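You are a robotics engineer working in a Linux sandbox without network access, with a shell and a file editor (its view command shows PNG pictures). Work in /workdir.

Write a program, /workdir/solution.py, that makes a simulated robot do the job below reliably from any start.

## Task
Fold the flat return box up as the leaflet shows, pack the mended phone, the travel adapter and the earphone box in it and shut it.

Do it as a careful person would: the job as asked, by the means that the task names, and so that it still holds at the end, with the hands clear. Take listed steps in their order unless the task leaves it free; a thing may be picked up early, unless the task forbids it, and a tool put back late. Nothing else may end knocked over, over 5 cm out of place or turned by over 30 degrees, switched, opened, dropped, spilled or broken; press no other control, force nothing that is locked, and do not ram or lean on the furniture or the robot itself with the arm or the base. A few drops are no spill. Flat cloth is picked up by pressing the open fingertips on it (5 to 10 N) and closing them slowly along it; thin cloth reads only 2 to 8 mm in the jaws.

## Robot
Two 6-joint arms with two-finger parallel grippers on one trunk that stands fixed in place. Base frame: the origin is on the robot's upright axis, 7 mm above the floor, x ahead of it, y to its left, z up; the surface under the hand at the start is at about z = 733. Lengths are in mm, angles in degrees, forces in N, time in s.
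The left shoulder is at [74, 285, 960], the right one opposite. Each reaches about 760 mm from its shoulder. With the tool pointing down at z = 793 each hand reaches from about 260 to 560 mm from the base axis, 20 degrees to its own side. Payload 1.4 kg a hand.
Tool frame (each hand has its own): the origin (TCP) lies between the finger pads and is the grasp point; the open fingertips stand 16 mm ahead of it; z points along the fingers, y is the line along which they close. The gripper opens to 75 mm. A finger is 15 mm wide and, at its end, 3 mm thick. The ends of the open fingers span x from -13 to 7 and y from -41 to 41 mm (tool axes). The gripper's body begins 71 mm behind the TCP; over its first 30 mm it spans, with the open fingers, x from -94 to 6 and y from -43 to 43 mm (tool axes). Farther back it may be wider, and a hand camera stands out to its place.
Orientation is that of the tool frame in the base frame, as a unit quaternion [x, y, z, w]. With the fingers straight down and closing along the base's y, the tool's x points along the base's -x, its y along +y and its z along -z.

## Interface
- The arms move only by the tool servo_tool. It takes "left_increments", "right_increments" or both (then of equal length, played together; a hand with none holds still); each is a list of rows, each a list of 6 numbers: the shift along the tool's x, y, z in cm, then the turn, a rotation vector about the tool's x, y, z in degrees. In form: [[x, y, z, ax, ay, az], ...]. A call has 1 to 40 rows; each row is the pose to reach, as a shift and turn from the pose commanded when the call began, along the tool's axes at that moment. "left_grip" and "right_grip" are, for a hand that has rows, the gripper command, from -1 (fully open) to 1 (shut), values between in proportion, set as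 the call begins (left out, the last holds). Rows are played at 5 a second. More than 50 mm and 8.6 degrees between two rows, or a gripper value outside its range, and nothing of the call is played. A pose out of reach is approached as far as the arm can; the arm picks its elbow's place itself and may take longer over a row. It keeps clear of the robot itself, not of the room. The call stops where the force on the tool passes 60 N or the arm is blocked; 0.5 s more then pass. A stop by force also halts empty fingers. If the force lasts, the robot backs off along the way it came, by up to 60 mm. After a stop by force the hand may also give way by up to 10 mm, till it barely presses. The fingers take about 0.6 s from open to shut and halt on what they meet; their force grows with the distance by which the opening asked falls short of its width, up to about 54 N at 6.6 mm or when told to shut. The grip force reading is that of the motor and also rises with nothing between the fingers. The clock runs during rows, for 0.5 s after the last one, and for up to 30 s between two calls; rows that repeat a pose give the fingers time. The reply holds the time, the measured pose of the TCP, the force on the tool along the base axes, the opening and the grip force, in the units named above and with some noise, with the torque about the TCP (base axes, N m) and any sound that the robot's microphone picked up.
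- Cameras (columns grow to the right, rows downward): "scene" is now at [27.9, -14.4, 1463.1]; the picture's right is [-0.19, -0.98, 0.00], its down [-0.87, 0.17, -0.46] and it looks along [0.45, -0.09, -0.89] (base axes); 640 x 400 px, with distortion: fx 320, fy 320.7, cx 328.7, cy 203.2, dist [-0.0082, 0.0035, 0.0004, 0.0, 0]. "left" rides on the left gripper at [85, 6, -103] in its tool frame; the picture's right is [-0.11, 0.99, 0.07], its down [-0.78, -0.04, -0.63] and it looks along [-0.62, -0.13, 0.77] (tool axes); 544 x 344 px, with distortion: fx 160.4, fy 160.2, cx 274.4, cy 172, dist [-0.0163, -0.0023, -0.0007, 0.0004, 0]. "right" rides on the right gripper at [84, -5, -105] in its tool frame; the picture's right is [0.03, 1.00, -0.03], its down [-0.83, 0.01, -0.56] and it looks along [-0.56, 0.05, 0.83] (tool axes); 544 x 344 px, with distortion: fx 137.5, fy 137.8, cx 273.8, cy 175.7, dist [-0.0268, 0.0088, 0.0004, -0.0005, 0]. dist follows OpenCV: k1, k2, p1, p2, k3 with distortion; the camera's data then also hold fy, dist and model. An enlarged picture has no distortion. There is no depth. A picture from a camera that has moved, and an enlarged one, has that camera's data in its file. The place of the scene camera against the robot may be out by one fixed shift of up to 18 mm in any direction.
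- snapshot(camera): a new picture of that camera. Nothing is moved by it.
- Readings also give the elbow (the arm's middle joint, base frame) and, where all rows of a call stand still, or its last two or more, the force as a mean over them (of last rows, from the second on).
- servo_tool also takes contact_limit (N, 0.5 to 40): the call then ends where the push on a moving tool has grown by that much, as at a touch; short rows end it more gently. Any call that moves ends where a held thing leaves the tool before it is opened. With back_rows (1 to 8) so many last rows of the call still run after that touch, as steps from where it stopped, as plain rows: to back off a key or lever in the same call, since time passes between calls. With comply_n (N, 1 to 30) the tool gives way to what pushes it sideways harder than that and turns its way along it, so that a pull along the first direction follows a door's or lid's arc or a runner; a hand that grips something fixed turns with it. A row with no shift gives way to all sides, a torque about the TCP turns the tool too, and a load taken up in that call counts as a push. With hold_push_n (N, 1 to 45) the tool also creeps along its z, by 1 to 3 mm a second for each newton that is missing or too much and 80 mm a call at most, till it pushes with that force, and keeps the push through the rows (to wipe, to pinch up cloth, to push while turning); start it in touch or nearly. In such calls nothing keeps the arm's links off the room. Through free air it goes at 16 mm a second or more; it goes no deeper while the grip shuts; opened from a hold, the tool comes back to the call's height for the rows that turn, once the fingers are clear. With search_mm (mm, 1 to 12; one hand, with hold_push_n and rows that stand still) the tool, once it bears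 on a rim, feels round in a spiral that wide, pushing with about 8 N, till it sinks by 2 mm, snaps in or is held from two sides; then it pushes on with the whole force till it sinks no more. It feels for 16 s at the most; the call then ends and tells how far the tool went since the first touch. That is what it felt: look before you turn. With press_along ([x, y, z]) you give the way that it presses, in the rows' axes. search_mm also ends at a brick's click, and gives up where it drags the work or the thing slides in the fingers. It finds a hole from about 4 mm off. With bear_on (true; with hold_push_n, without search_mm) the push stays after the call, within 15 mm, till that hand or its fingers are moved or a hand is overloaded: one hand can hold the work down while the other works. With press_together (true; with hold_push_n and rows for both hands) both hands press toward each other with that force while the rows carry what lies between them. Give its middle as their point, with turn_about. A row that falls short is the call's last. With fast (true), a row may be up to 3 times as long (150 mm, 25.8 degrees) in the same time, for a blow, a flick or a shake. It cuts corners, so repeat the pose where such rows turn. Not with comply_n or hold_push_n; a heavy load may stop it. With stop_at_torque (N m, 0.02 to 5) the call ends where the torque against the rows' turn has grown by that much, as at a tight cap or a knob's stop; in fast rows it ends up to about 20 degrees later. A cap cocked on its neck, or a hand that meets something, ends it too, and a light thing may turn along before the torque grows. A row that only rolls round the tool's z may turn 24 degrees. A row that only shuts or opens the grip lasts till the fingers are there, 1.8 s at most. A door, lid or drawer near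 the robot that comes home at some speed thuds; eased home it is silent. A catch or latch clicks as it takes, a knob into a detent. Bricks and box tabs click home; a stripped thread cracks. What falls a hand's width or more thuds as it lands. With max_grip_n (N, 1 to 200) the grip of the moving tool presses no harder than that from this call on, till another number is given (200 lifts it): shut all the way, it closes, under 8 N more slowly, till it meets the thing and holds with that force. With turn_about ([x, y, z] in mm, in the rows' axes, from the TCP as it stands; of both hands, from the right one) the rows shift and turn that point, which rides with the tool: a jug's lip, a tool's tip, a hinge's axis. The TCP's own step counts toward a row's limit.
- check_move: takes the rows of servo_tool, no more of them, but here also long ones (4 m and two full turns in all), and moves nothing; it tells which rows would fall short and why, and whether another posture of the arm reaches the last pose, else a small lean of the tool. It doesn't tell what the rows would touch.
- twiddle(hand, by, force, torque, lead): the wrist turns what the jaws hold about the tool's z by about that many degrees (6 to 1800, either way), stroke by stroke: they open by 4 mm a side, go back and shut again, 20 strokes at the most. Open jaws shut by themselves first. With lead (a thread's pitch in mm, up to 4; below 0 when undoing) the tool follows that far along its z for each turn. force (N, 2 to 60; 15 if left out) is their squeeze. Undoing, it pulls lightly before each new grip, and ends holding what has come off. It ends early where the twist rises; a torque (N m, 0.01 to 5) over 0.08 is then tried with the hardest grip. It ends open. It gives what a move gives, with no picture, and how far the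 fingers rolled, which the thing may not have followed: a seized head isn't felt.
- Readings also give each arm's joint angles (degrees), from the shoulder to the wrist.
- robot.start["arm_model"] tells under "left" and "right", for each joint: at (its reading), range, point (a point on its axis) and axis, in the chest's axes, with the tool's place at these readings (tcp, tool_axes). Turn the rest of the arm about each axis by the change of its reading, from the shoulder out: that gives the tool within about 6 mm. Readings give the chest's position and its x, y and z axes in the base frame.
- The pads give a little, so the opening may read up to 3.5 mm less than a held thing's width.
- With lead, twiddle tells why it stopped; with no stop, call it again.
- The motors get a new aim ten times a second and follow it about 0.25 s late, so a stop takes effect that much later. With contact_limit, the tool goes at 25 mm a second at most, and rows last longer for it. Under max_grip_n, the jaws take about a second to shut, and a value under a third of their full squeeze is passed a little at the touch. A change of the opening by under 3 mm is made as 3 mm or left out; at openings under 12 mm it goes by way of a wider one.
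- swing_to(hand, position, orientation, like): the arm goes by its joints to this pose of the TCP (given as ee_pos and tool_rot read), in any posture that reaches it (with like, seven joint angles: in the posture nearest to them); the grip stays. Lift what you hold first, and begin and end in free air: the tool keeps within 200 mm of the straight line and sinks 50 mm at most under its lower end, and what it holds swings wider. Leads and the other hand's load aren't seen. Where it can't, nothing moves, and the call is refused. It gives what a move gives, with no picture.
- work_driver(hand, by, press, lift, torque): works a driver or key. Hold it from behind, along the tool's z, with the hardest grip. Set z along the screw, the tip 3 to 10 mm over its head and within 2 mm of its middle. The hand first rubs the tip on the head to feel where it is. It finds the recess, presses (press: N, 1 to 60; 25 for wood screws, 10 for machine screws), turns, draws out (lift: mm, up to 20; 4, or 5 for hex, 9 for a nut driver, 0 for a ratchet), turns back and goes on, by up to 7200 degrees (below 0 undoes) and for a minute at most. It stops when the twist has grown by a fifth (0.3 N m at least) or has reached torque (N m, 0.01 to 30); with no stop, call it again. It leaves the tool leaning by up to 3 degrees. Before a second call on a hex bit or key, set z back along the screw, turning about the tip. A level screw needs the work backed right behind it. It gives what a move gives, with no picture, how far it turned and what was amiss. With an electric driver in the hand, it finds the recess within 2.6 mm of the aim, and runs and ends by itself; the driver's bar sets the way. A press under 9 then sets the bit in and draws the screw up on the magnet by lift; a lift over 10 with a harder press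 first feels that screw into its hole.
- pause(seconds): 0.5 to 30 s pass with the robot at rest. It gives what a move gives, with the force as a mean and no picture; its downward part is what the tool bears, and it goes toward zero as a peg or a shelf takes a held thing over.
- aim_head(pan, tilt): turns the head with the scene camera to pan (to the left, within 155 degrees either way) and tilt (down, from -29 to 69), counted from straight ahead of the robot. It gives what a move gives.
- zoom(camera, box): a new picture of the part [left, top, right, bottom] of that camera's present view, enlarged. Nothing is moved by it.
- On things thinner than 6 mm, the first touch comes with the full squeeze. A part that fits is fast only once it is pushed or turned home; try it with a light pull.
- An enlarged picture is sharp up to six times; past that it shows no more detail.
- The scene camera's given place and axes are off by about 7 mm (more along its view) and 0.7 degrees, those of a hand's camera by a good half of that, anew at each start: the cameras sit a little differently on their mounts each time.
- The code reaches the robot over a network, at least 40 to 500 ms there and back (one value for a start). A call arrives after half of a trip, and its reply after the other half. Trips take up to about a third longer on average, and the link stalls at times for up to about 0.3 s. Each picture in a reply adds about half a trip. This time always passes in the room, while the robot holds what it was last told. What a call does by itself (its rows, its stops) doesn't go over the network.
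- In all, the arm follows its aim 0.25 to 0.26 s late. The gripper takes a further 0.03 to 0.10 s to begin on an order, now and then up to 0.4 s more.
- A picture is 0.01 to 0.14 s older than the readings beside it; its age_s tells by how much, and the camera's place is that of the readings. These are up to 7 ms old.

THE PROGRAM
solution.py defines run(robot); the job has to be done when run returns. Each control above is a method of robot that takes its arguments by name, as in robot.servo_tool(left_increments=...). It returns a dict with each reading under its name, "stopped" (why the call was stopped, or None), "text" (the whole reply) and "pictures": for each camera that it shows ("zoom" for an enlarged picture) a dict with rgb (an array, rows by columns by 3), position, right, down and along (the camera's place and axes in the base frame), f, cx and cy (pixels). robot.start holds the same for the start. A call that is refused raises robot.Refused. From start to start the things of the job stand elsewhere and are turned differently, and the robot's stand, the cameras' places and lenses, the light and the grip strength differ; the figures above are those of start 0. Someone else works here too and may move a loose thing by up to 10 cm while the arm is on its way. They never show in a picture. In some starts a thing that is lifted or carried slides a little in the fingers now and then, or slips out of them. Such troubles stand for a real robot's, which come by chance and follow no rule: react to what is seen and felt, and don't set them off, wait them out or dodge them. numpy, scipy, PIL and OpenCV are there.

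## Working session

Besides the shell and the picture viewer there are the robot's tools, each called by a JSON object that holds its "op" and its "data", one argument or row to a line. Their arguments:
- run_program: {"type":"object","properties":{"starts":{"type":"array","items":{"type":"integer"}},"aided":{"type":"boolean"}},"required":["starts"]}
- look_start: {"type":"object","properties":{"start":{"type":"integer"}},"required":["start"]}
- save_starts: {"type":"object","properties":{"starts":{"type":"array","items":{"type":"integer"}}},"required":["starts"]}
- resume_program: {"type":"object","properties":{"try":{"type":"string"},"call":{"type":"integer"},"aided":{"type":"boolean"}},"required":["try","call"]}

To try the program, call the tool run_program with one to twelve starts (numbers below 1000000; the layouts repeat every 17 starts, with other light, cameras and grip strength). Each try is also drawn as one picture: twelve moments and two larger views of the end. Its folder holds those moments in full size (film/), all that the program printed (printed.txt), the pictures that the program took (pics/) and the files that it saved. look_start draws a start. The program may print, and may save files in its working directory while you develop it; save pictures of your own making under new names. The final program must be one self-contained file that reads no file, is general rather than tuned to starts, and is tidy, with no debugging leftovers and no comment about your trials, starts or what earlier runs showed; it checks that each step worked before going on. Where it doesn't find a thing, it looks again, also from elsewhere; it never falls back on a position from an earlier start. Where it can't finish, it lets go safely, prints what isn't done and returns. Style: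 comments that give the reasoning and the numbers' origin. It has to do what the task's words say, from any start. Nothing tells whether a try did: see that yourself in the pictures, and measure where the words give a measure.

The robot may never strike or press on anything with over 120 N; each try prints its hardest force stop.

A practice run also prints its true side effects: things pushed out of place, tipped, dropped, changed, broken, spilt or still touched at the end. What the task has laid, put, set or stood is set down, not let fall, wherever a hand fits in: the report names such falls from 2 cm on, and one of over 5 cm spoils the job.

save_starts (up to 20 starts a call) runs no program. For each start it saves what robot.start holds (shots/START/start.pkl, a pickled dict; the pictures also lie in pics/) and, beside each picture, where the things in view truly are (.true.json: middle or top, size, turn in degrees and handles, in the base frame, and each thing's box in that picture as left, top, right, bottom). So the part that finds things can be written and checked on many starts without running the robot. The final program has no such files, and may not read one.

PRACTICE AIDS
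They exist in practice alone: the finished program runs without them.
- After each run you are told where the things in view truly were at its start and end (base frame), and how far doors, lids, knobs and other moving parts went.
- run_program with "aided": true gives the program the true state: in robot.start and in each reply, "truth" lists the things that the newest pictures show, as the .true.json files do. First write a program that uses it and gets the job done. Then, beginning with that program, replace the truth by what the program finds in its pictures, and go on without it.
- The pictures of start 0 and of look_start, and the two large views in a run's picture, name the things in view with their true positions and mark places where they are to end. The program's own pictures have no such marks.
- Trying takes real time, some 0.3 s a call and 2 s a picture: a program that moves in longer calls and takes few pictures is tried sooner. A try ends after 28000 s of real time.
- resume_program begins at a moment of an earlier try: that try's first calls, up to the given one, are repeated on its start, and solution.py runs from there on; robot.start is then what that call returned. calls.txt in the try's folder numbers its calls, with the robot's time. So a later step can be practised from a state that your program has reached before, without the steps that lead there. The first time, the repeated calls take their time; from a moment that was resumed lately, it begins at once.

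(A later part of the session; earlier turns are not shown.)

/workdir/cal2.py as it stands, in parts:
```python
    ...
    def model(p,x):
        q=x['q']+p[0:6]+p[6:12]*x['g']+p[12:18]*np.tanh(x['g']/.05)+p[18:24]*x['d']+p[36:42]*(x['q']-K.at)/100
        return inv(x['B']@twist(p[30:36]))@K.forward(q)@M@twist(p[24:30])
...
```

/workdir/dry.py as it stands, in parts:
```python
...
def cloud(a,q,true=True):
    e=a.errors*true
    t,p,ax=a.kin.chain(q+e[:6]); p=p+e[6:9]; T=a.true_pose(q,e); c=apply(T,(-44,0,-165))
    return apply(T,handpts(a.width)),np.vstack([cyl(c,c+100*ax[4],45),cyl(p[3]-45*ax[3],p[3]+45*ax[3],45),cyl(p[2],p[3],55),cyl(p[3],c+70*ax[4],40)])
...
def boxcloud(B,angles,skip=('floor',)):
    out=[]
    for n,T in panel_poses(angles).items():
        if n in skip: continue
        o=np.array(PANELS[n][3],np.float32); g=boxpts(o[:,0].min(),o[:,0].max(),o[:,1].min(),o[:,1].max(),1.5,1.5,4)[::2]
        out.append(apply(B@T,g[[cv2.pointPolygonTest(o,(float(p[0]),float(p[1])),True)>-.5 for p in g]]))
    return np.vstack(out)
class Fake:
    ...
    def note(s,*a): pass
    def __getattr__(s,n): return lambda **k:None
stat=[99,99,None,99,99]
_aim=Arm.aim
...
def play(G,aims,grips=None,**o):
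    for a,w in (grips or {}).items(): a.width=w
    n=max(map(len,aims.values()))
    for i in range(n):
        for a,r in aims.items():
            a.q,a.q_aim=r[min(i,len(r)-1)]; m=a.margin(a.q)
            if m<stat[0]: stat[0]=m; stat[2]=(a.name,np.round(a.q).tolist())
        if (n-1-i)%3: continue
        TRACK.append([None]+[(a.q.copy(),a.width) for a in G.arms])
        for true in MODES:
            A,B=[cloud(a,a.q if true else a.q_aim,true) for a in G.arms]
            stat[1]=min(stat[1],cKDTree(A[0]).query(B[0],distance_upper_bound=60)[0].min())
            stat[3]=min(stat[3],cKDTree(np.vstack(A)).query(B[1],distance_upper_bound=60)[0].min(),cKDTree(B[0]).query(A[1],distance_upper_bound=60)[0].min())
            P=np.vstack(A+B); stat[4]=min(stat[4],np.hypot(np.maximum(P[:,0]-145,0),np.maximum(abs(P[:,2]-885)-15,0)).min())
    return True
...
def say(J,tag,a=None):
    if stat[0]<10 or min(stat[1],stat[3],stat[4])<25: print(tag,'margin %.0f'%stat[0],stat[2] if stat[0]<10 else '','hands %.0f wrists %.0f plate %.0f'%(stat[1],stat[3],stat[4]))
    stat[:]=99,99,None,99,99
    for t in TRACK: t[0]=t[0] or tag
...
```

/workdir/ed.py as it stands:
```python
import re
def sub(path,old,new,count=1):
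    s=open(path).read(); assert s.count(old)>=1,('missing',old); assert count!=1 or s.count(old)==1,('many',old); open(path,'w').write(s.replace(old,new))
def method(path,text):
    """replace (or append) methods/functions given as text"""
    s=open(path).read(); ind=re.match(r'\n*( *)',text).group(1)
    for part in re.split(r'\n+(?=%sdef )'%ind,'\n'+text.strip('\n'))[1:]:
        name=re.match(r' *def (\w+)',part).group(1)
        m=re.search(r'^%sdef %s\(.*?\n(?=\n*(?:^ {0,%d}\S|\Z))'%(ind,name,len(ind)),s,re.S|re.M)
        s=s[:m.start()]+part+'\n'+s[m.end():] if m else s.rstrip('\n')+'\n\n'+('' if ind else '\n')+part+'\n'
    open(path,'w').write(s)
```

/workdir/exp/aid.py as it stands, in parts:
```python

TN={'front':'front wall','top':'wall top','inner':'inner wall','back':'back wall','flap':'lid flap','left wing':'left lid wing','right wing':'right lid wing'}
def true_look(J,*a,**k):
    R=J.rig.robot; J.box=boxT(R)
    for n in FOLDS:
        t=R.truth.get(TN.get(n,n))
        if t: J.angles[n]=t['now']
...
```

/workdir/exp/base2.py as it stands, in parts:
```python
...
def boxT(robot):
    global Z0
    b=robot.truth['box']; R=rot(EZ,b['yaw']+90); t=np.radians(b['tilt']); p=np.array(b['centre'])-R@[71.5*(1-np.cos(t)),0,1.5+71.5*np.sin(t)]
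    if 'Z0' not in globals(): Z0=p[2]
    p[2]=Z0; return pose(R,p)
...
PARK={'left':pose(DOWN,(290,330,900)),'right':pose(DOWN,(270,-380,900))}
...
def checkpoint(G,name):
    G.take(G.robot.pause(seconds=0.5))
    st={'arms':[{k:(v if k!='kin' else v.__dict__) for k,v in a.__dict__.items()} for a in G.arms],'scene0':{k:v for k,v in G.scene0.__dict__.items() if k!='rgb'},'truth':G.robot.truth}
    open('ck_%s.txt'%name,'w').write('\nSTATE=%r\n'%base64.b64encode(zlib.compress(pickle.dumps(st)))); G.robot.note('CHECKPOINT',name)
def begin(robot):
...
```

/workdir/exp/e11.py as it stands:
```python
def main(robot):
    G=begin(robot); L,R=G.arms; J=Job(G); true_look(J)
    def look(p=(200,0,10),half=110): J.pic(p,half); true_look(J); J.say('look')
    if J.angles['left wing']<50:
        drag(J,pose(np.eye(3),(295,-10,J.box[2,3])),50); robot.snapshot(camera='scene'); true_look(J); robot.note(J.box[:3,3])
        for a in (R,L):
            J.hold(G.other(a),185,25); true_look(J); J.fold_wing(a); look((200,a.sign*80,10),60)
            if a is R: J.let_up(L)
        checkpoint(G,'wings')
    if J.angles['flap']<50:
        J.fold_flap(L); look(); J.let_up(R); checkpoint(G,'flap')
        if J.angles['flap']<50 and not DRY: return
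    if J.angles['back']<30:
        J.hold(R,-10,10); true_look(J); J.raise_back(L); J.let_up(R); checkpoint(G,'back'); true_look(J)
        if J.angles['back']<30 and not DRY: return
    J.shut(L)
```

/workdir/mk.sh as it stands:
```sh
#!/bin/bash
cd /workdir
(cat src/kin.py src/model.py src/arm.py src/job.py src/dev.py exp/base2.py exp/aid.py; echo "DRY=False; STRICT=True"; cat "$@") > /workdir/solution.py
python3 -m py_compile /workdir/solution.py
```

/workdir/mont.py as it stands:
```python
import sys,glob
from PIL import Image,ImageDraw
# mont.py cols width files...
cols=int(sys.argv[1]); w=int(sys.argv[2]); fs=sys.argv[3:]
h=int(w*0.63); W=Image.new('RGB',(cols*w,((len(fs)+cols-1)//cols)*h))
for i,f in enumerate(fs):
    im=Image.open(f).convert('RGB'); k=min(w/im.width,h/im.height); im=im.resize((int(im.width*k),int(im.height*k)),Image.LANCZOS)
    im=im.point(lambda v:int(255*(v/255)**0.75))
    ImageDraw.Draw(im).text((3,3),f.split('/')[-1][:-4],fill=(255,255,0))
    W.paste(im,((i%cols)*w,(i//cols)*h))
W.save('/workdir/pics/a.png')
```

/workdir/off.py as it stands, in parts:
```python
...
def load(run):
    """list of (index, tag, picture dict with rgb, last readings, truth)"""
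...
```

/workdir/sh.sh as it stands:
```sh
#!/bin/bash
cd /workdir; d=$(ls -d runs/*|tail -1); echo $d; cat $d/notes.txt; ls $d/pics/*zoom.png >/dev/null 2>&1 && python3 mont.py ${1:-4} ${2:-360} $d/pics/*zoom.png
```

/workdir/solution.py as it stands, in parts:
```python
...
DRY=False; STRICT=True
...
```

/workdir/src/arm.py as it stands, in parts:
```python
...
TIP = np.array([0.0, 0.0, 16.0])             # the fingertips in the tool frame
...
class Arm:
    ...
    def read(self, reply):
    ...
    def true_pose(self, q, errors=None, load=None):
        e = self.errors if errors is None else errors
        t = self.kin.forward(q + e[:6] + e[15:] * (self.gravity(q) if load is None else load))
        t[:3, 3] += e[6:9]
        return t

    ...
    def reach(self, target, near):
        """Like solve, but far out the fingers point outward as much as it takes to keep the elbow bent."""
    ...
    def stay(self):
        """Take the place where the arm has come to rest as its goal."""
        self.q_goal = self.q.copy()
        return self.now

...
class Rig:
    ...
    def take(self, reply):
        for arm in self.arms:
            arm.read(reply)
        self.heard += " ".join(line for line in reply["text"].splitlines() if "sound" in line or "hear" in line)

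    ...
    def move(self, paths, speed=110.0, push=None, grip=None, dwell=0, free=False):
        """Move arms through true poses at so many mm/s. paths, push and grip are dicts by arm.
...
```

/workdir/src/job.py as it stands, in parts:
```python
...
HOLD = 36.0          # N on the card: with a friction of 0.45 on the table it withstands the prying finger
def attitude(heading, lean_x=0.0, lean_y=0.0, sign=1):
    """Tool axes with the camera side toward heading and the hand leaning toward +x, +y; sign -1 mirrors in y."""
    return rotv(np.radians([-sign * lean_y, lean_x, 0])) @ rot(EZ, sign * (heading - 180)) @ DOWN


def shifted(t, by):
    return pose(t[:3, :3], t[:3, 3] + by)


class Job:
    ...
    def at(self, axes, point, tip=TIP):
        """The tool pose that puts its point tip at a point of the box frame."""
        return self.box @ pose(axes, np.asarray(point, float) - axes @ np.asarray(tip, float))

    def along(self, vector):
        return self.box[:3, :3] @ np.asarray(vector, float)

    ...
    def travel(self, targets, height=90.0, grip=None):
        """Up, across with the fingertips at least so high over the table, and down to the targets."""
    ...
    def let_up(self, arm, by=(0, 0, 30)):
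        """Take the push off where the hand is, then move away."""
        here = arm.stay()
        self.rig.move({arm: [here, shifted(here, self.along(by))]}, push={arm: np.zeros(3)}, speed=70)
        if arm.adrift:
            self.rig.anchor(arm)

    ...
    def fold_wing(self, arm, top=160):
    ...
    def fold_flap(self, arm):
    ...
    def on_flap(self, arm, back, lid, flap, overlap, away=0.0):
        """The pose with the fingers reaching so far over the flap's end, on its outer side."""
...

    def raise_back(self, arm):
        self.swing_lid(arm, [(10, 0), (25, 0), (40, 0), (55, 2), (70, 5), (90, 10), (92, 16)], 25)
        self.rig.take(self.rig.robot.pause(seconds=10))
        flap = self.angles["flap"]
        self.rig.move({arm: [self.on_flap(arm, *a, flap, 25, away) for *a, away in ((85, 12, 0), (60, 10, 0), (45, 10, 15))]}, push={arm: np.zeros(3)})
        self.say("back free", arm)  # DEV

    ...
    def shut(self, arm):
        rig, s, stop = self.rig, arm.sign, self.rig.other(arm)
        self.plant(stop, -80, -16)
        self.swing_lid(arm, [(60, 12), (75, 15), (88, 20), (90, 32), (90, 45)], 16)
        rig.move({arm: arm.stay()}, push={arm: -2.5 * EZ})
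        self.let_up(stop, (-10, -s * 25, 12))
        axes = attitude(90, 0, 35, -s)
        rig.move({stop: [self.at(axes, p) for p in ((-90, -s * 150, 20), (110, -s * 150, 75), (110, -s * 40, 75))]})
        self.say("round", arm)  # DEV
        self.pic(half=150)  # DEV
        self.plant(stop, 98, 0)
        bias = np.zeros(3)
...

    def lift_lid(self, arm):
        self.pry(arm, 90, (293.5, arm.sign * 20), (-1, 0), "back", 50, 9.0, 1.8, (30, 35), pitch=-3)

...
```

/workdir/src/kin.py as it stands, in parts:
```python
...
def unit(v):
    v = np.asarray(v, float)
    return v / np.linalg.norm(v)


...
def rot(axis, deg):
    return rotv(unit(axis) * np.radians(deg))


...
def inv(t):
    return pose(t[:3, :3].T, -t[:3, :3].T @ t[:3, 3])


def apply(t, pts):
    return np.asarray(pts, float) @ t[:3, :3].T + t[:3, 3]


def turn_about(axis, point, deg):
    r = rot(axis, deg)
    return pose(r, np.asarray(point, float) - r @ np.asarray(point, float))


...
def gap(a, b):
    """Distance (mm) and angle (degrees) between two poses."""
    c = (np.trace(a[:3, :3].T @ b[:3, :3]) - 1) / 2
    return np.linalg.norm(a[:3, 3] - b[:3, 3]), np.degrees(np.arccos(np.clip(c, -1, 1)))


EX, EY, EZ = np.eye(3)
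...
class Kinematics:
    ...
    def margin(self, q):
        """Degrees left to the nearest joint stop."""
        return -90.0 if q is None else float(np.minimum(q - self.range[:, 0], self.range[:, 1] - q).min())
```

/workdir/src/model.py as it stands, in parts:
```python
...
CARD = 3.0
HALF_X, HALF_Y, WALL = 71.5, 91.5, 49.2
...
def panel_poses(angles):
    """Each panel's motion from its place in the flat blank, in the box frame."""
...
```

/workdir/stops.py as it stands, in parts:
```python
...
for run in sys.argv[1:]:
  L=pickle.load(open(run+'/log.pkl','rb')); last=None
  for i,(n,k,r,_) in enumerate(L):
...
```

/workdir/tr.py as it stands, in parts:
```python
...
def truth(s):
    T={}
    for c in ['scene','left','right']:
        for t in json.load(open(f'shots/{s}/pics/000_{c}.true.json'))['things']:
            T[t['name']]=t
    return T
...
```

{"op": "resume_program", "data": {
  "try": "031_start4",
  "call": 146,
  "aided": true
}}

```text
start 4: the program ran to its end; ended at 445 s after 25 calls; force stops 0; side effects: pb box is still touched; picture: runs/041_start4/film.png
truly, at the start (base frame, mm): flat return box middle [418.0, -38.0, 739.0], turned -88.0 degrees; mended phone middle [517.0, 209.0, 746.0], turned -16.0 degrees; flat return box inside top [419.0, -38.0, 741.0], turned -88.0 degrees; travel adapter middle [469.0, -274.0, 749.0], turned 77.0 degrees; earphone box middle [380.0, -263.0, 748.0], turned -22.0 degrees; flat return box left front ear middle [316.0, 74.0, 739.0], turned to -0.0 degrees (shut 90.0, open 0.0); flat return box inner wall middle [266.0, -43.0, 739.0], turned to -0.0 degrees (shut 90.0, open 0.0); flat return box right front ear middle [324.0, -157.0, 739.0], turned to -0.0 degrees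 (shut 90.0, open 0.0); flat return box wall top middle [294.0, -42.0, 739.0], turned to -0.0 degrees (shut 90.0, open 0.0); flat return box front wall middle [322.0, -41.0, 739.0], turned to -0.0 degrees (shut 90.0, open 0.0); flat return box right side middle [422.0, -154.0, 739.0], turned to 0.0 degrees (shut 90.0, open 0.0); flat return box left side middle [414.0, 78.0, 739.0], turned to 0.0 degrees (shut 90.0, open 0.0); flat return box right back ear middle [518.0, -151.0, 739.0], turned to 0.0 degrees (shut 90.0, open 0.0); blue charging lead middle [332.0, 285.0, 740.0]; narrow blue plug middle [436.0, 229.0, 742.0], turned -76.0 degrees; flat return box left back ear middle [509.0, 81.0, 739.0], turned to 0.0 degrees (shut 90.0, open 0.0)
truly, at the end (base frame, mm): flat return box middle [320.0, -14.0, 739.0], turned -89.0 degrees; mended phone middle [517.0, 209.0, 746.0], turned -16.0 degrees; flat return box inside top [321.0, -14.0, 741.0], turned -89.0 degrees; travel adapter middle [469.0, -274.0, 749.0], turned 77.0 degrees; earphone box middle [380.0, -263.0, 748.0], turned -22.0 degrees; flat return box inner wall middle [255.0, -15.0, 765.0], turned to 97.8 degrees (shut 90.0, open 0.0); flat return box front wall middle [248.0, -15.0, 764.0], turned to 89.5 degrees (shut 90.0, open 0.0); flat return box right side middle [321.0, -106.0, 764.0], turned to 88.7 degrees (shut 90.0, open 0.0); flat return box wall top middle [251.0, -15.0, 789.0], turned to 81.2 degrees (shut 90.0, open 0.0); flat return box right back ear middle [392.0, -77.0, 764.0], turned to 82.3 degrees (shut 90.0, open 0.0); flat return box back wall middle [416.0, -12.0, 739.0], turned to 0.0 degrees (shut 90.0, open 0.0); flat return box left side middle [318.0, 78.0, 764.0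], turned to 88.7 degrees (shut 90.0, open 0.0); flat return box left back ear middle [390.0, 52.0, 764.0], turned to 83.4 degrees (shut 90.0, open 0.0); flat return box lid middle [501.0, -11.0, 766.0], turned to 23.6 degrees (shut 90.0, open 0.0); flat return box right lid wing middle [506.0, -116.0, 767.0], turned to 0.0 degrees (shut 90.0, open 0.0); flat return box left lid wing middle [503.0, 94.0, 767.0], turned to 0.0 degrees (shut 90.0, open 0.0)
truly, parts that move: flat return box left front ear turns from 90 (shut) to 0 (open) degrees: -0 at the start, -0 to -0 on the way, -0 at the end; flat return box inner wall turns from 90 (shut) to 0 (open) degrees: -0 at the start, -0 to 97.8 on the way, 97.8 at the end; flat return box right front ear turns from 90 (shut) to 0 (open) degrees: -0 at the start, -0 to -0 on the way, -0 at the end; flat return box wall top turns from 90 (shut) to 0 (open) degrees: -0 at the start, -0 to 81.2 on the way, 81.2 at the end; flat return box front wall turns from 90 (shut) to 0 (open) degrees: -0 at the start, -0 to 89.5 on the way, 89.5 at the end; flat return box right side turns from 90 (shut) to 0 (open) degrees: 0 at the start, 0 to 88.8 on the way, 88.7 at the end; flat return box left side turns from 90 (shut) to 0 (open) degrees: 0 at the start, 0 to 88.8 on the way, 88.7 at the end; flat return box right back ear turns from 90 (shut) to 0 (open) degrees: 0 at the start, 0 to 82.3 on the way, 82.3 at the end
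```

```bash
cd /workdir && ./sh.sh 4 360
```

```text
runs/041_start4
[4] drag l -156,56,3 F 4,1,8 w0 fw=90 iw=98 lbe=83 ls=89 rbe=82 rs=89 wt=81 BOX -114,-1,0,1,0 
[4] drag r -161,-55,3 F 4,-2,7 w0  BOX -114,-1,0,1,0 
[5] [319.0, -14.0, 737.5]
[8] hold r -20,-22,3 F 1,-8,30 w0   
[12] open l 298,20,3 F 7,-2,5 w13   
[17] pry l 204,17,169 F 3,-0,0 w14 bw=8 lid=55 lf=4  
[18] let go l 220,20,179 F -2,1,-0 w14 bw=0 lid=17 lf=1  
[19] look   
[21] hook l 297,3,34 F 5,-0,-1 w0 lid=16  
[22] swing l 65,10,196 F 5,0,0 w0 lid=24  
[24] look   
[25] CHECKPOINT six
```

```bash
cd /workdir && PYTHONPATH=. python3 - <<'E'
from ed import *
import re
s=open('src/job.py').read()
for n in ('lift_lid','lay_lid','raise_back'):
    s=re.sub(r'^    def %s\(.*?\n(?=\n*(?:^ {0,4}\S|\Z))\n?'%n,'',s,flags=re.S|re.M)
open('src/job.py','w').write(s)
sub('src/model.py',"out[name] = np.eye(4) if parent is None else \\","out[name] = turn_about(EY, (HALF_X, 0, CARD / 2), angles.get(\"rock\", 0.0)) if parent is None else \\")
method('src/job.py','''
    def hold(self, arm, x, y, heading=125, pitch=5):
        """Pin the card down with shut fingertips, the hand leaning out of the other's way."""
        axes = attitude(heading, pitch, 28, arm.sign)
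        other = self.rig.other(arm)
        self.travel({arm: self.at(axes, (x, arm.sign * y, 30)),
                     other: self.at(attitude(180, 0, 15, other.sign), (max(x - 60, -20), other.sign * 170, 90))}, grip=0)
        self.rig.move({arm: self.at(axes, (x, arm.sign * y, 0))}, speed=45)
        self.rig.move({arm: arm.now}, push={arm: HOLD * self.along((0, -0.3 * arm.sign, -1))}, dwell=1)
        self.say("hold", arm)  # DEV

    def slide(self, arm, to):
        """The pinning finger eases off and takes the box along until its middle is at this place."""
        self.rig.move({arm: arm.goal}, push={arm: -7 * EZ}, dwell=1)
        by = np.r_[np.asarray(to) - self.box[:2, 3], 0]
        here = arm.stay()
        self.rig.move({arm: [here, shifted(here, by)]}, push={arm: 3.5 * unit(by) - 7 * EZ}, speed=50, dwell=1)
        self.say("slide", arm)  # DEV
        self.box = shifted(self.box, (apply(arm.now, TIP) - apply(here, TIP)) * (1, 1, 0))
        if DRY: self.rig.robot.truth["box"]["centre"] = list(self.box[:3, 3] + 1.5 * EZ)  # DEV

    def fold_back(self, arm):
        """Fold the back wall's crease with the wall pinned flat: the stiff tray is the lever."""
        s = arm.sign

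        def place(angle, away=0.0):
            floor = panel_poses({"rock": angle})["floor"]
            return self.at(attitude(90, np.interp(angle, (0, 50), (-16, -8)), 35, s), apply(floor, (-75 - away, s * 45, 22)))
        self.travel({arm: place(0, 14)}, height=75, grip=0)
        self.rig.move({arm: place(0, -1)}, push={arm: self.along((7, 0, 0))}, speed=35, dwell=1)
        self.say("at front", arm)  # DEV
        angles = np.arange(8, 89, 10)
        self.rig.move({arm: [place(a) for a in angles]}, push={arm: [self.along(rot(EY, a) @ (7, 0, 2.2)) for a in angles]}, speed=55)
        self.say("rock", arm)  # DEV
        self.pic()  # DEV
        self.rig.take(self.rig.robot.pause(seconds=10))
        self.rig.move({arm: [place(70), place(55)]}, push={arm: [self.along(rot(EY, a) @ (5, 0, 0)) for a in (70, 55)]}, speed=60)
        self.let_up(arm, (-20, 0, 30))
        self.say("rocked", arm)  # DEV

    def right_tray(self, arm):
        """Press the tipped tray down on the table, which swings the lid up."""
        s, rock = arm.sign, self.angles["rock"]

        def place(angle, off=0.0):
            return self.at(attitude(100, 5 + angle / 4, 28, s), apply(panel_poses({"rock": angle})["floor"], (10, s * 5, CARD + off)))
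        self.travel({arm: place(rock, 85)}, height=100, grip=0)
        self.rig.move({arm: [place(a) for a in np.linspace(rock, 0, 5)] + [place(0, -3)]}, speed=50)
        self.say("righted", arm)  # DEV

    def swing_lid(self, arm, angles, overlap):
        """Hook over the flap's end and draw the lid through these pairs of back wall and lid angles."""
        now, flap = (self.angles["back"], self.angles["lid"]), self.angles["flap"]
        target = self.on_flap(arm, *now, flap, overlap, 15)
        self.travel({arm: target}, height=apply(inv(self.box) @ target, TIP)[2] + overlap + 25, grip=0)
        self.rig.move({arm: self.on_flap(arm, *now, flap, overlap, -4)}, push={arm: self.along((-2, 0, 0))}, speed=50, dwell=1)
        self.say("hook", arm)  # DEV
        for a in [a for a in angles if sum(a) > sum(now) + 8]:
            target = self.on_flap(arm, *a, flap + 8, overlap)
            x, _, z = apply(inv(self.box) @ target, TIP)
            self.rig.move({arm: target}, push={arm: self.along((-1.8 * (x + HALF_X) / z, 0, -1.8))}, speed=50)
            self.say("swing", arm)  # DEV
''')
sub('src/job.py',"[(60, 12), (75, 15), (88, 20), (90, 32), (90, 45)]","[(55, 10), (70, 15), (85, 20), (90, 32), (90, 45)]")
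sub('dry.py',"stat=[99,99,None,99,99]","stat=[99,99,None,99,99,99]; JOB=[]; _i=Job.__init__\ndef init(J,*a): _i(J,*a); JOB.append(J)\nJob.__init__=init; CL={}")
sub('dry.py',"        for true in MODES:","""        J=JOB[0]; key=(J.box.tobytes(),str(J.angles))
        if key not in CL: CL[key]=cKDTree(boxcloud(J.box,J.angles))
        for a in G.arms:
            P=np.vstack(cloud(a,a.q)); P=P[np.linalg.norm(P-apply(a.now,TIP),axis=1)>65]; stat[5]=min(stat[5],CL[key].query(P,distance_upper_bound=60)[0].min())
        for true in MODES:""")
sub('dry.py',"min(stat[1],stat[3],stat[4])<25","min(stat[1],stat[3],stat[4],stat[5]+10)<22")
sub('dry.py',"plate %.0f'%(stat[1],stat[3],stat[4])","plate %.0f box %.0f'%(stat[1],stat[3],stat[4],stat[5])")
sub('dry.py',"stat[:]=99,99,None,99,99","stat[:]=99,99,None,99,99,99")
sub('exp/aid.py',"J.box=boxT(R)\n","J.box=boxT(R); J.angles['rock']=R.truth['box']['tilt']\n")
E
cat > exp/e12.py <<'E'

def main(robot):
    G=begin(robot); L,R=G.arms; J=Job(G); true_look(J); A=J.angles
    def look(p=(100,0,30),half=230,rock=None,**k):
        J.pic(p,half); true_look(J); J.say('look')
        if DRY:
            [robot.truth.setdefault(TN.get(n.replace('_',' '),n),{}).update(now=v) for n,v in k.items()]
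            if rock is not None: robot.truth['box'].update(tilt=rock,centre=list(apply(J.box@panel_poses({'rock':rock})['floor'],(0,0,1.5))))
        true_look(J)
    def lidlook(**k): look(apply(panel_poses({n:k.get(n,A[n]) for n in ('back','lid','rock')})['lid'],(215,0,0)),120,**k)
    if A['left wing']<30:
        if A['back']<30:
            J.hold(R,102,0,90,12); true_look(J); J.fold_back(L); look(rock=46,back=46)
            if A['back']<35: return
            J.travel({L:J.at(attitude(180,0,15),(-20,200,150))}); J.slide(R,(300,-10)); J.let_up(R,(40,0,50)); look(); checkpoint(G,'six')
        for a in (L,R):
            J.hold(G.other(a),185,25,pitch=-10); true_look(J); J.fold_wing(a); lidlook(**{a.name+'_wing':83})
            if a is L: J.let_up(R,(0,0,60))
        J.fold_flap(R); lidlook(flap=50); J.let_up(L,(0,0,60)); checkpoint(G,'seven')
        if min(A['flap']+40,A['left wing'],A['right wing'])<70: return
    if A['rock']>10:
        J.travel({R:PARK['right']}); J.right_tray(L); look(rock=0); J.slide(L,(410,-10)); J.let_up(L,(0,0,70)); lidlook(); checkpoint(G,'up')
        if A['back']<35: return
    J.shut(L)
E
./mk.sh exp/e12.py runs/031_start4/ck_tray.txt; python3 dry.py
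```

```text
hold margin 16  hands 99 wrists 99 plate 99 box 10
at front margin 18  hands 56 wrists 31 plate 86 box 10
rock margin 33  hands 20 wrists 23 plate 99 box 10
rocked margin 36  hands 23 wrists 24 plate 99 box 10
slide margin 18  hands 99 wrists 54 plate 99 box 0
look margin 51  hands 99 wrists 99 plate 99 box 5
wing margin 39  hands 20 wrists 99 plate 99 box 21
pry margin 49  hands 45 wrists 17 plate 99 box 16
wing margin 48  hands 20 wrists 21 plate 99 box 16
open margin 28  hands 19 wrists 14 plate 99 box 15
pry margin 29  hands 18 wrists 4 plate 99 box 15
let go margin 30  hands 22 wrists 22 plate 99 box 15
flap margin 31  hands 18 wrists 12 plate 99 box 15
righted margin 19  hands 23 wrists 17 plate 99 box 1
slide margin 45  hands 99 wrists 99 plate 99 box 1
stop margin 30  hands 35 wrists 99 plate 18 box 5
hook margin 7 ('left', [34.0, 46.0, 46.0, 81.0, 67.0, -43.0]) hands 99 wrists 99 plate 18 box 5
swing margin 39  hands 99 wrists 99 plate 18 box 5
swing margin 41  hands 99 wrists 99 plate 18 box 5
swing margin 52  hands 99 wrists 99 plate 18 box 5
swing margin 62  hands 49 wrists 99 plate 18 box 5
swing margin 60  hands 16 wrists 35 plate 18 box 5
round margin 31  hands 13 wrists 35 plate 18 box 2
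stop margin 39  hands 99 wrists 44 plate 99 box 0
tuck 52 68 lack [ 0. -0.  0.] margin 58  hands 99 wrists 46 plate 99 box 0
tuck 57 82 lack [ 0. -0.  0.] margin 57  hands 99 wrists 44 plate 99 box 0
tuck 61 96 lack [ 0. -0.  0.] margin 55  hands 59 wrists 42 plate 99 box 0
tuck 65 106 lack [ 0. -0.  0.] margin 52  hands 50 wrists 43 plate 99 box 0
tuck 73 106 lack [ 0. -0.  0.] margin 47  hands 47 wrists 44 plate 99 box 0
tuck 81 104 lack [ 0. -0.  0.] margin 43  hands 44 wrists 48 plate 70 box 0
tucked margin 40  hands 99 wrists 57 plate 66 box 0
down margin 40  hands 44 wrists 21 plate 81 box 0
press margin 66  hands 40 wrists 30 plate 99 box 0
free margin 57  hands 39 wrists 22 plate 99 box 0
dry ok
```

```bash
cd /workdir && PYTHONPATH=. python3 - <<'E'
from ed import *
sub('exp/e12.py',"for a in (L,R):","for a in (R,L):")
sub('exp/e12.py',"if a is L: J.let_up(R,(0,0,60))","if a is R: J.let_up(L,(0,0,60))")
sub('exp/e12.py',"J.fold_flap(R); lidlook(flap=50); J.let_up(L,(0,0,60))","J.fold_flap(L); lidlook(flap=50); J.let_up(R,(0,-20,60))")
sub('exp/e12.py',"(410,-10)","(420,-10)")
E
./mk.sh exp/e12.py runs/031_start4/ck_tray.txt; python3 dry.py | head -16
```

```text
hold margin 16  hands 99 wrists 99 plate 99 box 10
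at front margin 18  hands 56 wrists 31 plate 86 box 10
rock margin 33  hands 20 wrists 23 plate 99 box 10
rocked margin 36  hands 23 wrists 24 plate 99 box 10
slide margin 18  hands 99 wrists 54 plate 99 box 0
look margin 51  hands 99 wrists 99 plate 99 box 5
pry margin 49  hands 45 wrists 17 plate 99 box 31
wing margin 48  hands 20 wrists 21 plate 99 box 21
wing margin 39  hands 20 wrists 99 plate 99 box 15
open margin 26  hands 17 wrists 99 plate 99 box 15
pry margin 30  hands 17 wrists 99 plate 99 box 15
let go margin 30  hands 20 wrists 99 plate 99 box 15
flap margin 32  hands 18 wrists 99 plate 99 box 15
righted margin 19  hands 34 wrists 99 plate 99 box 1
slide margin 43  hands 99 wrists 99 plate 99 box 0
stop margin 30  hands 35 wrists 99 plate 26 box 5
```

{"op": "resume_program", "data": {
  "try": "031_start4",
  "call": 146,
  "aided": true
}}

```text
start 4: the program ran to its end; ended at 417 s after 11 calls; force stops 0; side effects: pb box back is still touched; picture: runs/042_start4/film.png
truly, at the start (base frame, mm): flat return box middle [418.0, -38.0, 739.0], turned -88.0 degrees; mended phone middle [517.0, 209.0, 746.0], turned -16.0 degrees; flat return box inside top [419.0, -38.0, 741.0], turned -88.0 degrees; travel adapter middle [469.0, -274.0, 749.0], turned 77.0 degrees; earphone box middle [380.0, -263.0, 748.0], turned -22.0 degrees; flat return box left front ear middle [316.0, 74.0, 739.0], turned to -0.0 degrees (shut 90.0, open 0.0); flat return box inner wall middle [266.0, -43.0, 739.0], turned to -0.0 degrees (shut 90.0, open 0.0); flat return box right front ear middle [324.0, -157.0, 739.0], turned to -0.0 degrees (shut 90.0, open 0.0); flat return box wall top middle [294.0, -42.0, 739.0], turned to -0.0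 degrees (shut 90.0, open 0.0); flat return box front wall middle [322.0, -41.0, 739.0], turned to -0.0 degrees (shut 90.0, open 0.0); flat return box right side middle [422.0, -154.0, 739.0], turned to 0.0 degrees (shut 90.0, open 0.0); flat return box left side middle [414.0, 78.0, 739.0], turned to 0.0 degrees (shut 90.0, open 0.0); flat return box right back ear middle [518.0, -151.0, 739.0], turned to 0.0 degrees (shut 90.0, open 0.0); blue charging lead middle [332.0, 285.0, 740.0]; narrow blue plug middle [436.0, 229.0, 742.0], turned -76.0 degrees; flat return box left back ear middle [509.0, 81.0, 739.0], turned to 0.0 degrees (shut 90.0, open 0.0)
truly, at the end (base frame, mm): flat return box middle [445.0, -13.0, 777.0], turned -90.0 degrees; mended phone middle [517.0, 209.0, 746.0], turned -16.0 degrees; flat return box inside top [447.0, -13.0, 777.0], turned -90.0 degrees; travel adapter middle [469.0, -274.0, 749.0], turned 77.0 degrees; earphone box middle [380.0, -263.0, 748.0], turned -22.0 degrees; flat return box back wall middle [531.0, -12.0, 739.0], turned to 31.5 degrees (shut 90.0, open 0.0); flat return box right back ear middle [518.0, -77.0, 762.0], turned to 87.0 degrees (shut 90.0, open 0.0); flat return box wall top middle [412.0, -13.0, 855.0], turned to 81.2 degrees (shut 90.0, open 0.0); flat return box left back ear middle [517.0, 52.0, 761.0], turned to 86.3 degrees (shut 90.0, open 0.0); flat return box lid middle [622.0, -12.0, 740.0], turned to 0.2 degrees (shut 90.0, open 0.0); flat return box front wall middle [397.0, -13.0, 835.0], turned to 89.5 degrees (shut 90.0, open 0.0); flat return box inner wall middle [403.0, -13.0, 833.0], turned to 97.8 degrees (shut 90.0, open 0.0); flat return box right side middle [458.0, -105.0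, 798.0], turned to 88.9 degrees (shut 90.0, open 0.0); flat return box left side middle [457.0, 79.0, 798.0], turned to 88.9 degrees (shut 90.0, open 0.0); flat return box right lid wing middle [625.0, -118.0, 740.0], turned to 0.0 degrees (shut 90.0, open 0.0); flat return box left lid wing middle [624.0, 93.0, 740.0], turned to 0.0 degrees (shut 90.0, open 0.0)
truly, parts that move: flat return box left front ear turns from 90 (shut) to 0 (open) degrees: -0 at the start, -0 to -0 on the way, -0 at the end; flat return box inner wall turns from 90 (shut) to 0 (open) degrees: -0 at the start, -0 to 97.8 on the way, 97.8 at the end; flat return box right front ear turns from 90 (shut) to 0 (open) degrees: -0 at the start, -0 to -0 on the way, -0 at the end; flat return box wall top turns from 90 (shut) to 0 (open) degrees: -0 at the start, -0 to 81.2 on the way, 81.2 at the end; flat return box front wall turns from 90 (shut) to 0 (open) degrees: -0 at the start, -0 to 90.5 on the way, 89.5 at the end; flat return box right side turns from 90 (shut) to 0 (open) degrees: 0 at the start, 0 to 88.9 on the way, 88.9 at the end; flat return box left side turns from 90 (shut) to 0 (open) degrees: 0 at the start, 0 to 88.9 on the way, 88.9 at the end; flat return box right back ear turns from 90 (shut) to 0 (open) degrees: 0 at the start, 0 to 88.1 on the way, 87 at the end
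```

```bash
cd /workdir && ./sh.sh 4 360
```

```text
runs/042_start4
[3] hold r 92,-3,-7 F 0,-8,30 w0 iw=98 lbe=83 ls=89 rbe=82 rs=89 wt=81  
[5] at front l -71,43,28 F -10,3,5 w0 fw=90  
[6] rock l 52,44,145 F -10,2,10 w0 bw=71 lbe=88 rbe=88 BOX 1,0,0,0,71 
[10] rocked l -12,46,159 F 1,-0,0 w0 bw=32 lbe=86 rbe=87 BOX 0,0,0,0,32 
[11] look  BOX 0,0,0,0,32 
```

View /workdir/pics/a.png

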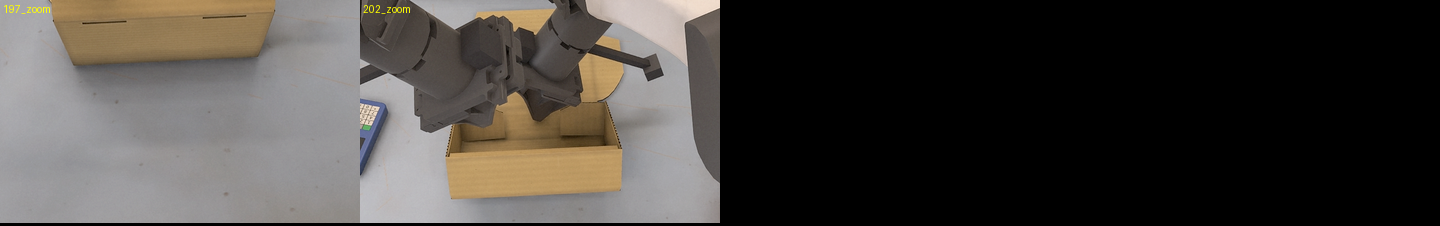

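```bash
cd /workdir && cat > t1.py <<'E'
__name__='x'
exec(open('dry.py').read())
G=begin(Fake()); L,R=G.arms; J=Job(G); true_look(J)
for X in (434,400,380):
  J.box[0,3]=X
  for x,pitch,ly,y in ((102,12,28,0),(106,20,28,0),(106,20,35,0),(106,28,35,0)):
    t=J.at(attitude(90,pitch,ly,-1),(x,y,0)); q=R.reach(t,np.array([20,90,60,30,20,20.]))
    if q is None: print(X,x,pitch,None); continue
    tilt=gap(R.true_pose(q),t)[1]; H,W=cloud(R,q)
    print(X,x,pitch,ly,'tilt %.0f m %.0f'%(tilt,R.margin(q)),[(a,)+tuple(int(cKDTree(boxcloud(J.box,{**J.angles,'rock':a,'back':a},('back','lid'))).query(P)[0].min()) for P in (H,W)) for a in (45,65,72,80,88)])
E
python3 t1.py
```

```text
434 102 12 28 tilt 10 m 33 [(45, 12, 1), (65, 11, 0), (72, 5, 0), (80, 1, 1), (88, 0, 1)]
434 106 20 28 tilt 19 m 33 [(45, 8, 7), (65, 11, 1), (72, 6, 0), (80, 1, 0), (88, 1, 1)]
434 106 20 35 tilt 18 m 34 [(45, 4, 4), (65, 11, 1), (72, 6, 1), (80, 0, 1), (88, 1, 1)]
434 106 28 35 tilt 28 m 35 [(45, 2, 5), (65, 8, 1), (72, 6, 1), (80, 1, 1), (88, 0, 1)]
400 102 12 28 tilt 3 m 26 [(45, 14, 18), (65, 18, 1), (72, 9, 1), (80, 2, 1), (88, 0, 0)]
400 106 20 28 tilt 12 m 26 [(45, 10, 17), (65, 17, 1), (72, 8, 0), (80, 2, 1), (88, 0, 2)]
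400 106 20 35 tilt 12 m 32 [(45, 5, 10), (65, 13, 1), (72, 7, 1), (80, 1, 1), (88, 1, 0)]
400 106 28 35 tilt 21 m 30 [(45, 2, 15), (65, 10, 2), (72, 7, 1), (80, 1, 0), (88, 1, 1)]
380 102 12 28 tilt 0 m 26 [(45, 15, 26), (65, 20, 1), (72, 11, 2), (80, 5, 1), (88, 1, 1)]
380 106 20 28 tilt 7 m 22 [(45, 12, 28), (65, 18, 1), (72, 12, 2), (80, 4, 1), (88, 1, 1)]
380 106 20 35 tilt 7 m 29 [(45, 7, 21), (65, 14, 1), (72, 12, 0), (80, 2, 0), (88, 1, 0)]
380 106 28 35 tilt 16 m 27 [(45, 4, 22), (65, 11, 3), (72, 11, 1), (80, 2, 1), (88, 1, 1)]
```

```bash
cd /workdir && PYTHONPATH=. python3 - <<'E'
from ed import *
method('src/job.py','''
    def fold_back(self, arm):
        """Fold the back wall's crease with the lid pinned flat: the stiff tray is the lever."""
        s = arm.sign

        def place(angle, away=0.0):
            floor = panel_poses({"rock": angle})["floor"]
            return self.at(attitude(90, -8, 35, s), apply(floor, (-75 - away, s * 45, 36)))
        self.travel({arm: place(0, 14)}, height=75, grip=0)
        self.rig.move({arm: place(0, -1)}, push={arm: self.along((6, 0, 0))}, speed=35, dwell=1)
        self.say("at front", arm)  # DEV
        angles = np.arange(8, 89, 10)
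        self.rig.move({arm: [place(a) for a in angles]}, push={arm: [self.along(rot(EY, a) @ (8, 0, 0)) for a in angles]}, speed=55)
        if DRY: self.angles.update(rock=88, back=88); self.rig.move({arm: arm.goal})  # DEV
        self.say("rock", arm)  # DEV
        self.pic((80, 0, 100))  # DEV
        self.rig.take(self.rig.robot.pause(seconds=10))
        self.rig.move({arm: [place(70), place(55)]}, push={arm: [self.along(rot(EY, a) @ (5, 0, -1)) for a in (70, 55)]}, speed=60)
        self.let_up(arm, (-20, 0, 30))
        self.say("rocked", arm)  # DEV
''')
sub('exp/e12.py',"J.hold(R,102,0,90,12); true_look(J);","J.hold(R,10,0); J.slide(R,(XN,-10)); J.let_up(R,(0,0,60)); true_look(J); robot.note(J.box[:3,3]); J.hold(R,185,25,pitch=-10); true_look(J);")
sub('exp/e12.py',"J.travel({L:J.at(attitude(180,0,15),(-20,200,150))}); J.slide(R,(300,-10)); J.let_up(R,(40,0,50)); look(); checkpoint(G,'six')","J.travel({L:J.at(attitude(180,0,15),(60,190,150))}); checkpoint(G,'six')")
sub('exp/e12.py',"""        for a in (R,L):
            J.hold(G.other(a),185,25,pitch=-10); true_look(J); J.fold_wing(a); lidlook(**{a.name+'_wing':83})
            if a is R: J.let_up(L,(0,0,60))
        J.fold_flap(L); lidlook(flap=50); J.let_up(R,(0,-20,60)); checkpoint(G,'seven')""","""        J.fold_wing(L); lidlook(left_wing=83); J.fold_flap(L); lidlook(flap=50); J.let_up(R,(0,0,60))
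        J.hold(L,185,25,pitch=-10); true_look(J); J.fold_wing(R); lidlook(right_wing=83); J.let_up(L,(0,0,60)); checkpoint(G,'seven')""")
sub('exp/e12.py',"def main(robot):","XN=315\ndef main(robot):")
E
./mk.sh exp/e12.py runs/031_start4/ck_tray.txt; python3 dry.py | head -16
```

```text
slide margin 47  hands 99 wrists 99 plate 97 box 2
at front margin 26  hands 99 wrists 99 plate 19 box 35
rock margin 29  hands 99 wrists 49 plate 40 box 2
rocked margin 52  hands 99 wrists 58 plate 99 box 2
wing margin 32  hands 20 wrists 99 plate 99 box 21
open margin 26  hands 15 wrists 99 plate 99 box 10
pry margin 37  hands 14 wrists 59 plate 99 box 9
let go margin 38  hands 16 wrists 99 plate 99 box 24
flap margin 37  hands 16 wrists 99 plate 99 box 14
hold margin 33  hands 13 wrists 99 plate 99 box 16
pry margin 43  hands 45 wrists 17 plate 99 box 16
wing margin 42  hands 20 wrists 21 plate 99 box 16
righted margin 9 ('left', [33.0, 58.0, 48.0, 79.0, 61.0, -47.0]) hands 99 wrists 99 plate 99 box 1
slide margin 43  hands 99 wrists 99 plate 99 box 1
stop margin 30  hands 35 wrists 99 plate 26 box 5
hook margin 3 ('left', [34.0, 50.0, 39.0, 85.0, 67.0, -44.0]) hands 99 wrists 99 plate 26 box 5
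```

{"op": "resume_program", "data": {
  "try": "031_start4",
  "call": 146,
  "aided": true
}}

```text
start 4: the program ran to its end; ended at 550 s after 67 calls; force stops 0; side effects: none; picture: runs/043_start4/film.png
truly, at the start (base frame, mm): flat return box middle [418.0, -38.0, 739.0], turned -88.0 degrees; mended phone middle [517.0, 209.0, 746.0], turned -16.0 degrees; flat return box inside top [419.0, -38.0, 741.0], turned -88.0 degrees; travel adapter middle [469.0, -274.0, 749.0], turned 77.0 degrees; earphone box middle [380.0, -263.0, 748.0], turned -22.0 degrees; flat return box left front ear middle [316.0, 74.0, 739.0], turned to -0.0 degrees (shut 90.0, open 0.0); flat return box inner wall middle [266.0, -43.0, 739.0], turned to -0.0 degrees (shut 90.0, open 0.0); flat return box right front ear middle [324.0, -157.0, 739.0], turned to -0.0 degrees (shut 90.0, open 0.0); flat return box wall top middle [294.0, -42.0, 739.0], turned to -0.0 degrees (shut 90.0, open 0.0); flat return box front wall middle [322.0, -41.0, 739.0], turned to -0.0 degrees (shut 90.0, open 0.0); flat return box right side middle [422.0, -154.0, 739.0], turned to 0.0 degrees (shut 90.0, open 0.0); flat return box left side middle [414.0, 78.0, 739.0], turned to 0.0 degrees (shut 90.0, open 0.0); flat return box right back ear middle [518.0, -151.0, 739.0], turned to 0.0 degrees (shut 90.0, open 0.0); blue charging lead middle [332.0, 285.0, 740.0]; narrow blue plug middle [436.0, 229.0, 742.0], turned -76.0 degrees; flat return box left back ear middle [509.0, 81.0, 739.0], turned to 0.0 degrees (shut 90.0, open 0.0)
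truly, at the end (base frame, mm): flat return box middle [347.0, -13.0, 789.0], turned -90.0 degrees; mended phone middle [517.0, 209.0, 746.0], turned -16.0 degrees; flat return box inside top [349.0, -13.0, 788.0], turned -90.0 degrees; travel adapter middle [469.0, -274.0, 749.0], turned 77.0 degrees; earphone box middle [380.0, -263.0, 748.0], turned -22.0 degrees; flat return box right lid wing middle [518.0, -117.0, 741.0], turned to 5.7 degrees (shut 90.0, open 0.0); flat return box lid middle [514.0, -11.0, 739.0], turned to -0.0 degrees (shut 90.0, open 0.0); flat return box left lid wing middle [517.0, 78.0, 758.0], turned to 83.7 degrees (shut 90.0, open 0.0); flat return box left back ear middle [414.0, 52.0, 759.0], turned to 86.3 degrees (shut 90.0, open 0.0); flat return box back wall middle [423.0, -12.0, 739.0], turned to 43.4 degrees (shut 90.0, open 0.0); flat return box lid flap middle [592.0, -11.0, 756.0], turned to 54.9 degrees (shut 90.0, open 0.0); flat return box right back ear middle [415.0, -77.0, 759.0], turned to 87.0 degrees (shut 90.0, open 0.0); flat return box left side middle [363.0, 79.0, 806.0], turned to 88.8 degrees (shut 90.0, open 0.0); flat return box right side middle [364.0, -105.0, 806.0], turned to 88.8 degrees (shut 90.0, open 0.0); flat return box wall top middle [331.0, -13.0, 872.0], turned to 81.1 degrees (shut 90.0, open 0.0); flat return box inner wall middle [318.0, -13.0, 852.0], turned to 97.9 degrees (shut 90.0, open 0.0)
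truly, parts that move: flat return box left front ear turns from 90 (shut) to 0 (open) degrees: -0 at the start, -0 to -0 on the way, -0 at the end; flat return box inner wall turns from 90 (shut) to 0 (open) degrees: -0 at the start, -0 to 97.9 on the way, 97.9 at the end; flat return box right front ear turns from 90 (shut) to 0 (open) degrees: -0 at the start, -0 to -0 on the way, -0 at the end; flat return box wall top turns from 90 (shut) to 0 (open) degrees: -0 at the start, -0 to 81.2 on the way, 81.1 at the end; flat return box front wall turns from 90 (shut) to 0 (open) degrees: -0 at the start, -0 to 90.5 on the way, 89.5 at the end; flat return box right side turns from 90 (shut) to 0 (open) degrees: 0 at the start, 0 to 88.9 on the way, 88.8 at the end; flat return box left side turns from 90 (shut) to 0 (open) degrees: 0 at the start, 0 to 88.9 on the way, 88.8 at the end; flat return box right back ear turns from 90 (shut) to 0 (open) degrees: 0 at the start, 0 to 89.6 on the way, 87 at the end
```

```bash
cd /workdir && ./sh.sh 4 360
```

```text
runs/043_start4
[3] hold r 4,-1,-1 F 1,-8,30 w0 fw=90 iw=98 lbe=83 ls=89 rbe=82 rs=89 wt=81  
[5] slide r -108,-3,5 F 5,-1,6 w0  BOX -106,0,0,0,0 
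[6] [328.0, -13.0, 737.5]
[9] hold r 172,-26,-7 F 0,-6,29 w0   
[11] at front l -72,40,40 F -9,2,4 w0   
[12] rock l 107,44,146 F -1,0,6 w0 bw=90 lbe=90 rbe=90 BOX -0,1,0,0,90 
[16] rocked l -6,46,164 F 0,1,-1 w0 bw=44 lbe=86 rbe=87 BOX -0,1,0,0,44 
[17] look  BOX 0,0,0,0,44 
[19] CHECKPOINT six
[23] open l 178,137,-2 F -3,7,11 w12  BOX 0,0,0,0,44 
[28] pry l 179,120,32 F -1,8,4 w13 llw=54 BOX 0,0,0,0,44 
[29] let go l 177,139,47 F 3,-0,-0 w14 llw=24 BOX 0,0,0,0,44 
[31] wing l 192,66,9 F -3,3,6 w14 llw=161 BOX 0,0,0,0,44 
[32] wing free l 193,135,36 F 2,-1,-1 w14 llw=84 BOX -1,0,0,0,44 
[33] look  BOX 0,0,0,0,44 
[37] open l 304,60,3 F 7,-0,4 w13  BOX 1,0,0,0,44 
[42] pry l 280,58,33 F 4,0,2 w13 lf=46 BOX 0,0,0,0,44 
[43] let go l 292,58,38 F -2,1,1 w14 lf=20 BOX 0,0,0,0,44 
[45] flap l 245,55,29 F 4,-1,-1 w0 lf=106 BOX 1,0,0,0,44 
[46] flap free l 302,54,25 F -3,2,0 w0 lf=55 BOX 1,0,0,0,44 
[47] look  BOX 0,0,0,0,44 
[51] hold l 174,26,-7 F -1,11,30 w0  BOX -1,-1,0,0,44 
[55] open r 179,-133,-1 F -2,-6,14 w12  BOX 0,0,0,0,44 
[60] pry r 182,-69,42 F -1,-1,-0 w14 rlw=4 BOX 0,0,0,0,44 
[61] let go r 182,-88,56 F 3,1,-0 w14  BOX 0,0,0,0,44 
[63] wing r 192,-113,2 F -3,-10,7 w15 rlw=0 BOX 0,0,0,0,44 
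[64] wing free r 195,-134,37 F 2,1,-1 w14 rlw=6 BOX 0,0,0,0,44 
[65] look  BOX 0,0,0,0,44 
[67] CHECKPOINT seven
```

```bash
cd /workdir && cat > lg.py <<'E'
"""lg.py run arm from to: tip (box frame) / force / angles for each call"""
import sys,pickle,glob
d=glob.glob('runs/%s_*'%sys.argv[1])[0]; exec(open(d+'/solution.py').read())
log=pickle.load(open(d+'/log.pkl','rb'))
if 'STATE' not in globals(): exec(open(glob.glob(d+'/ck_*')[0]).read())
class F: truth={}
G=begin(F()); a=G.left if sys.argv[2]=='l' else G.right; old={}
for i,(n,k,r,_) in enumerate(log):
    for t in r.get('truth') or []: G.robot.truth[t['name'].replace('flat return box ','').replace('flat return box','box')]=t
    A={n:round(t['now']) for n,t in G.robot.truth.items() if 'now' in t}; ch={n:v for n,v in A.items() if old.get(n)!=v}; old=A
    B=boxT(G.robot)
    if any(int(x)<=i<=int(y) for x,y in zip(sys.argv[3::2],sys.argv[4::2])) and 'left_force' in r:
        a.read(r); print(i,np.round(apply(inv(B)@a.now,TIP),1),np.round(B[:3,:3].T@a.force),'w',a.width,'g',r[a.name+'_grip_force'],ch)
E
python3 lg.py 043 l 21 28; python3 lg.py 043 r 53 60
```

```text
21 [179.1 137.3  -1.7] [0. 1. 5.] w 0.0 g 39.7 {}
22 [178.2 135.1  -2.1] [-1.  6. 10.] w 0.0 g 39.6 {}
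23 [178.2 137.4  -1.8] [-3.  7. 11.] w 12.2 g 0.0 {}
24 [179.  134.4  -0.2] [ 4. 10. -2.] w 13.1 g 0.1 {}
25 [179.5 133.7   8.2] [ 1.  9. -3.] w 13.4 g 0.2 {'left lid wing': 12}
26 [179.7 131.9  15.7] [-2.  8. -2.] w 13.4 g 0.0 {'left lid wing': 23}
27 [179.4 126.2  25.9] [ 0.  8. -0.] w 13.4 g 0.0 {'left lid wing': 40}
28 [179.1 119.8  32.2] [-1.  8.  4.] w 13.4 g 0.1 {'left lid wing': 54}
53 [ 179.8 -136.8   -0.6] [-0. -0.  6.] w 0.0 g 45.4 {}
54 [ 178.7 -134.5   -1.4] [-2. -6. 10.] w 0.0 g 45.2 {}
55 [ 179.3 -132.7   -1.2] [-2. -6. 14.] w 11.5 g 0.2 {}
56 [ 179.8 -129.7    1.8] [  3. -13.   0.] w 12.8 g 0.1 {}
57 [ 179.9 -129.8    8.2] [-0. -8. -2.] w 13.4 g 0.1 {'right lid wing': 9}
58 [ 180.1 -128.6   14.3] [-0. -8. -2.] w 13.4 g 0.1 {'right lid wing': 18}
59 [184.6 -68.7  41.9] [-1. -1. -1.] w 14.1 g 0.0 {'right lid wing': 4}
60 [182.  -68.5  42.3] [-1. -1. -0.] w 14.1 g 0.0 {}
```

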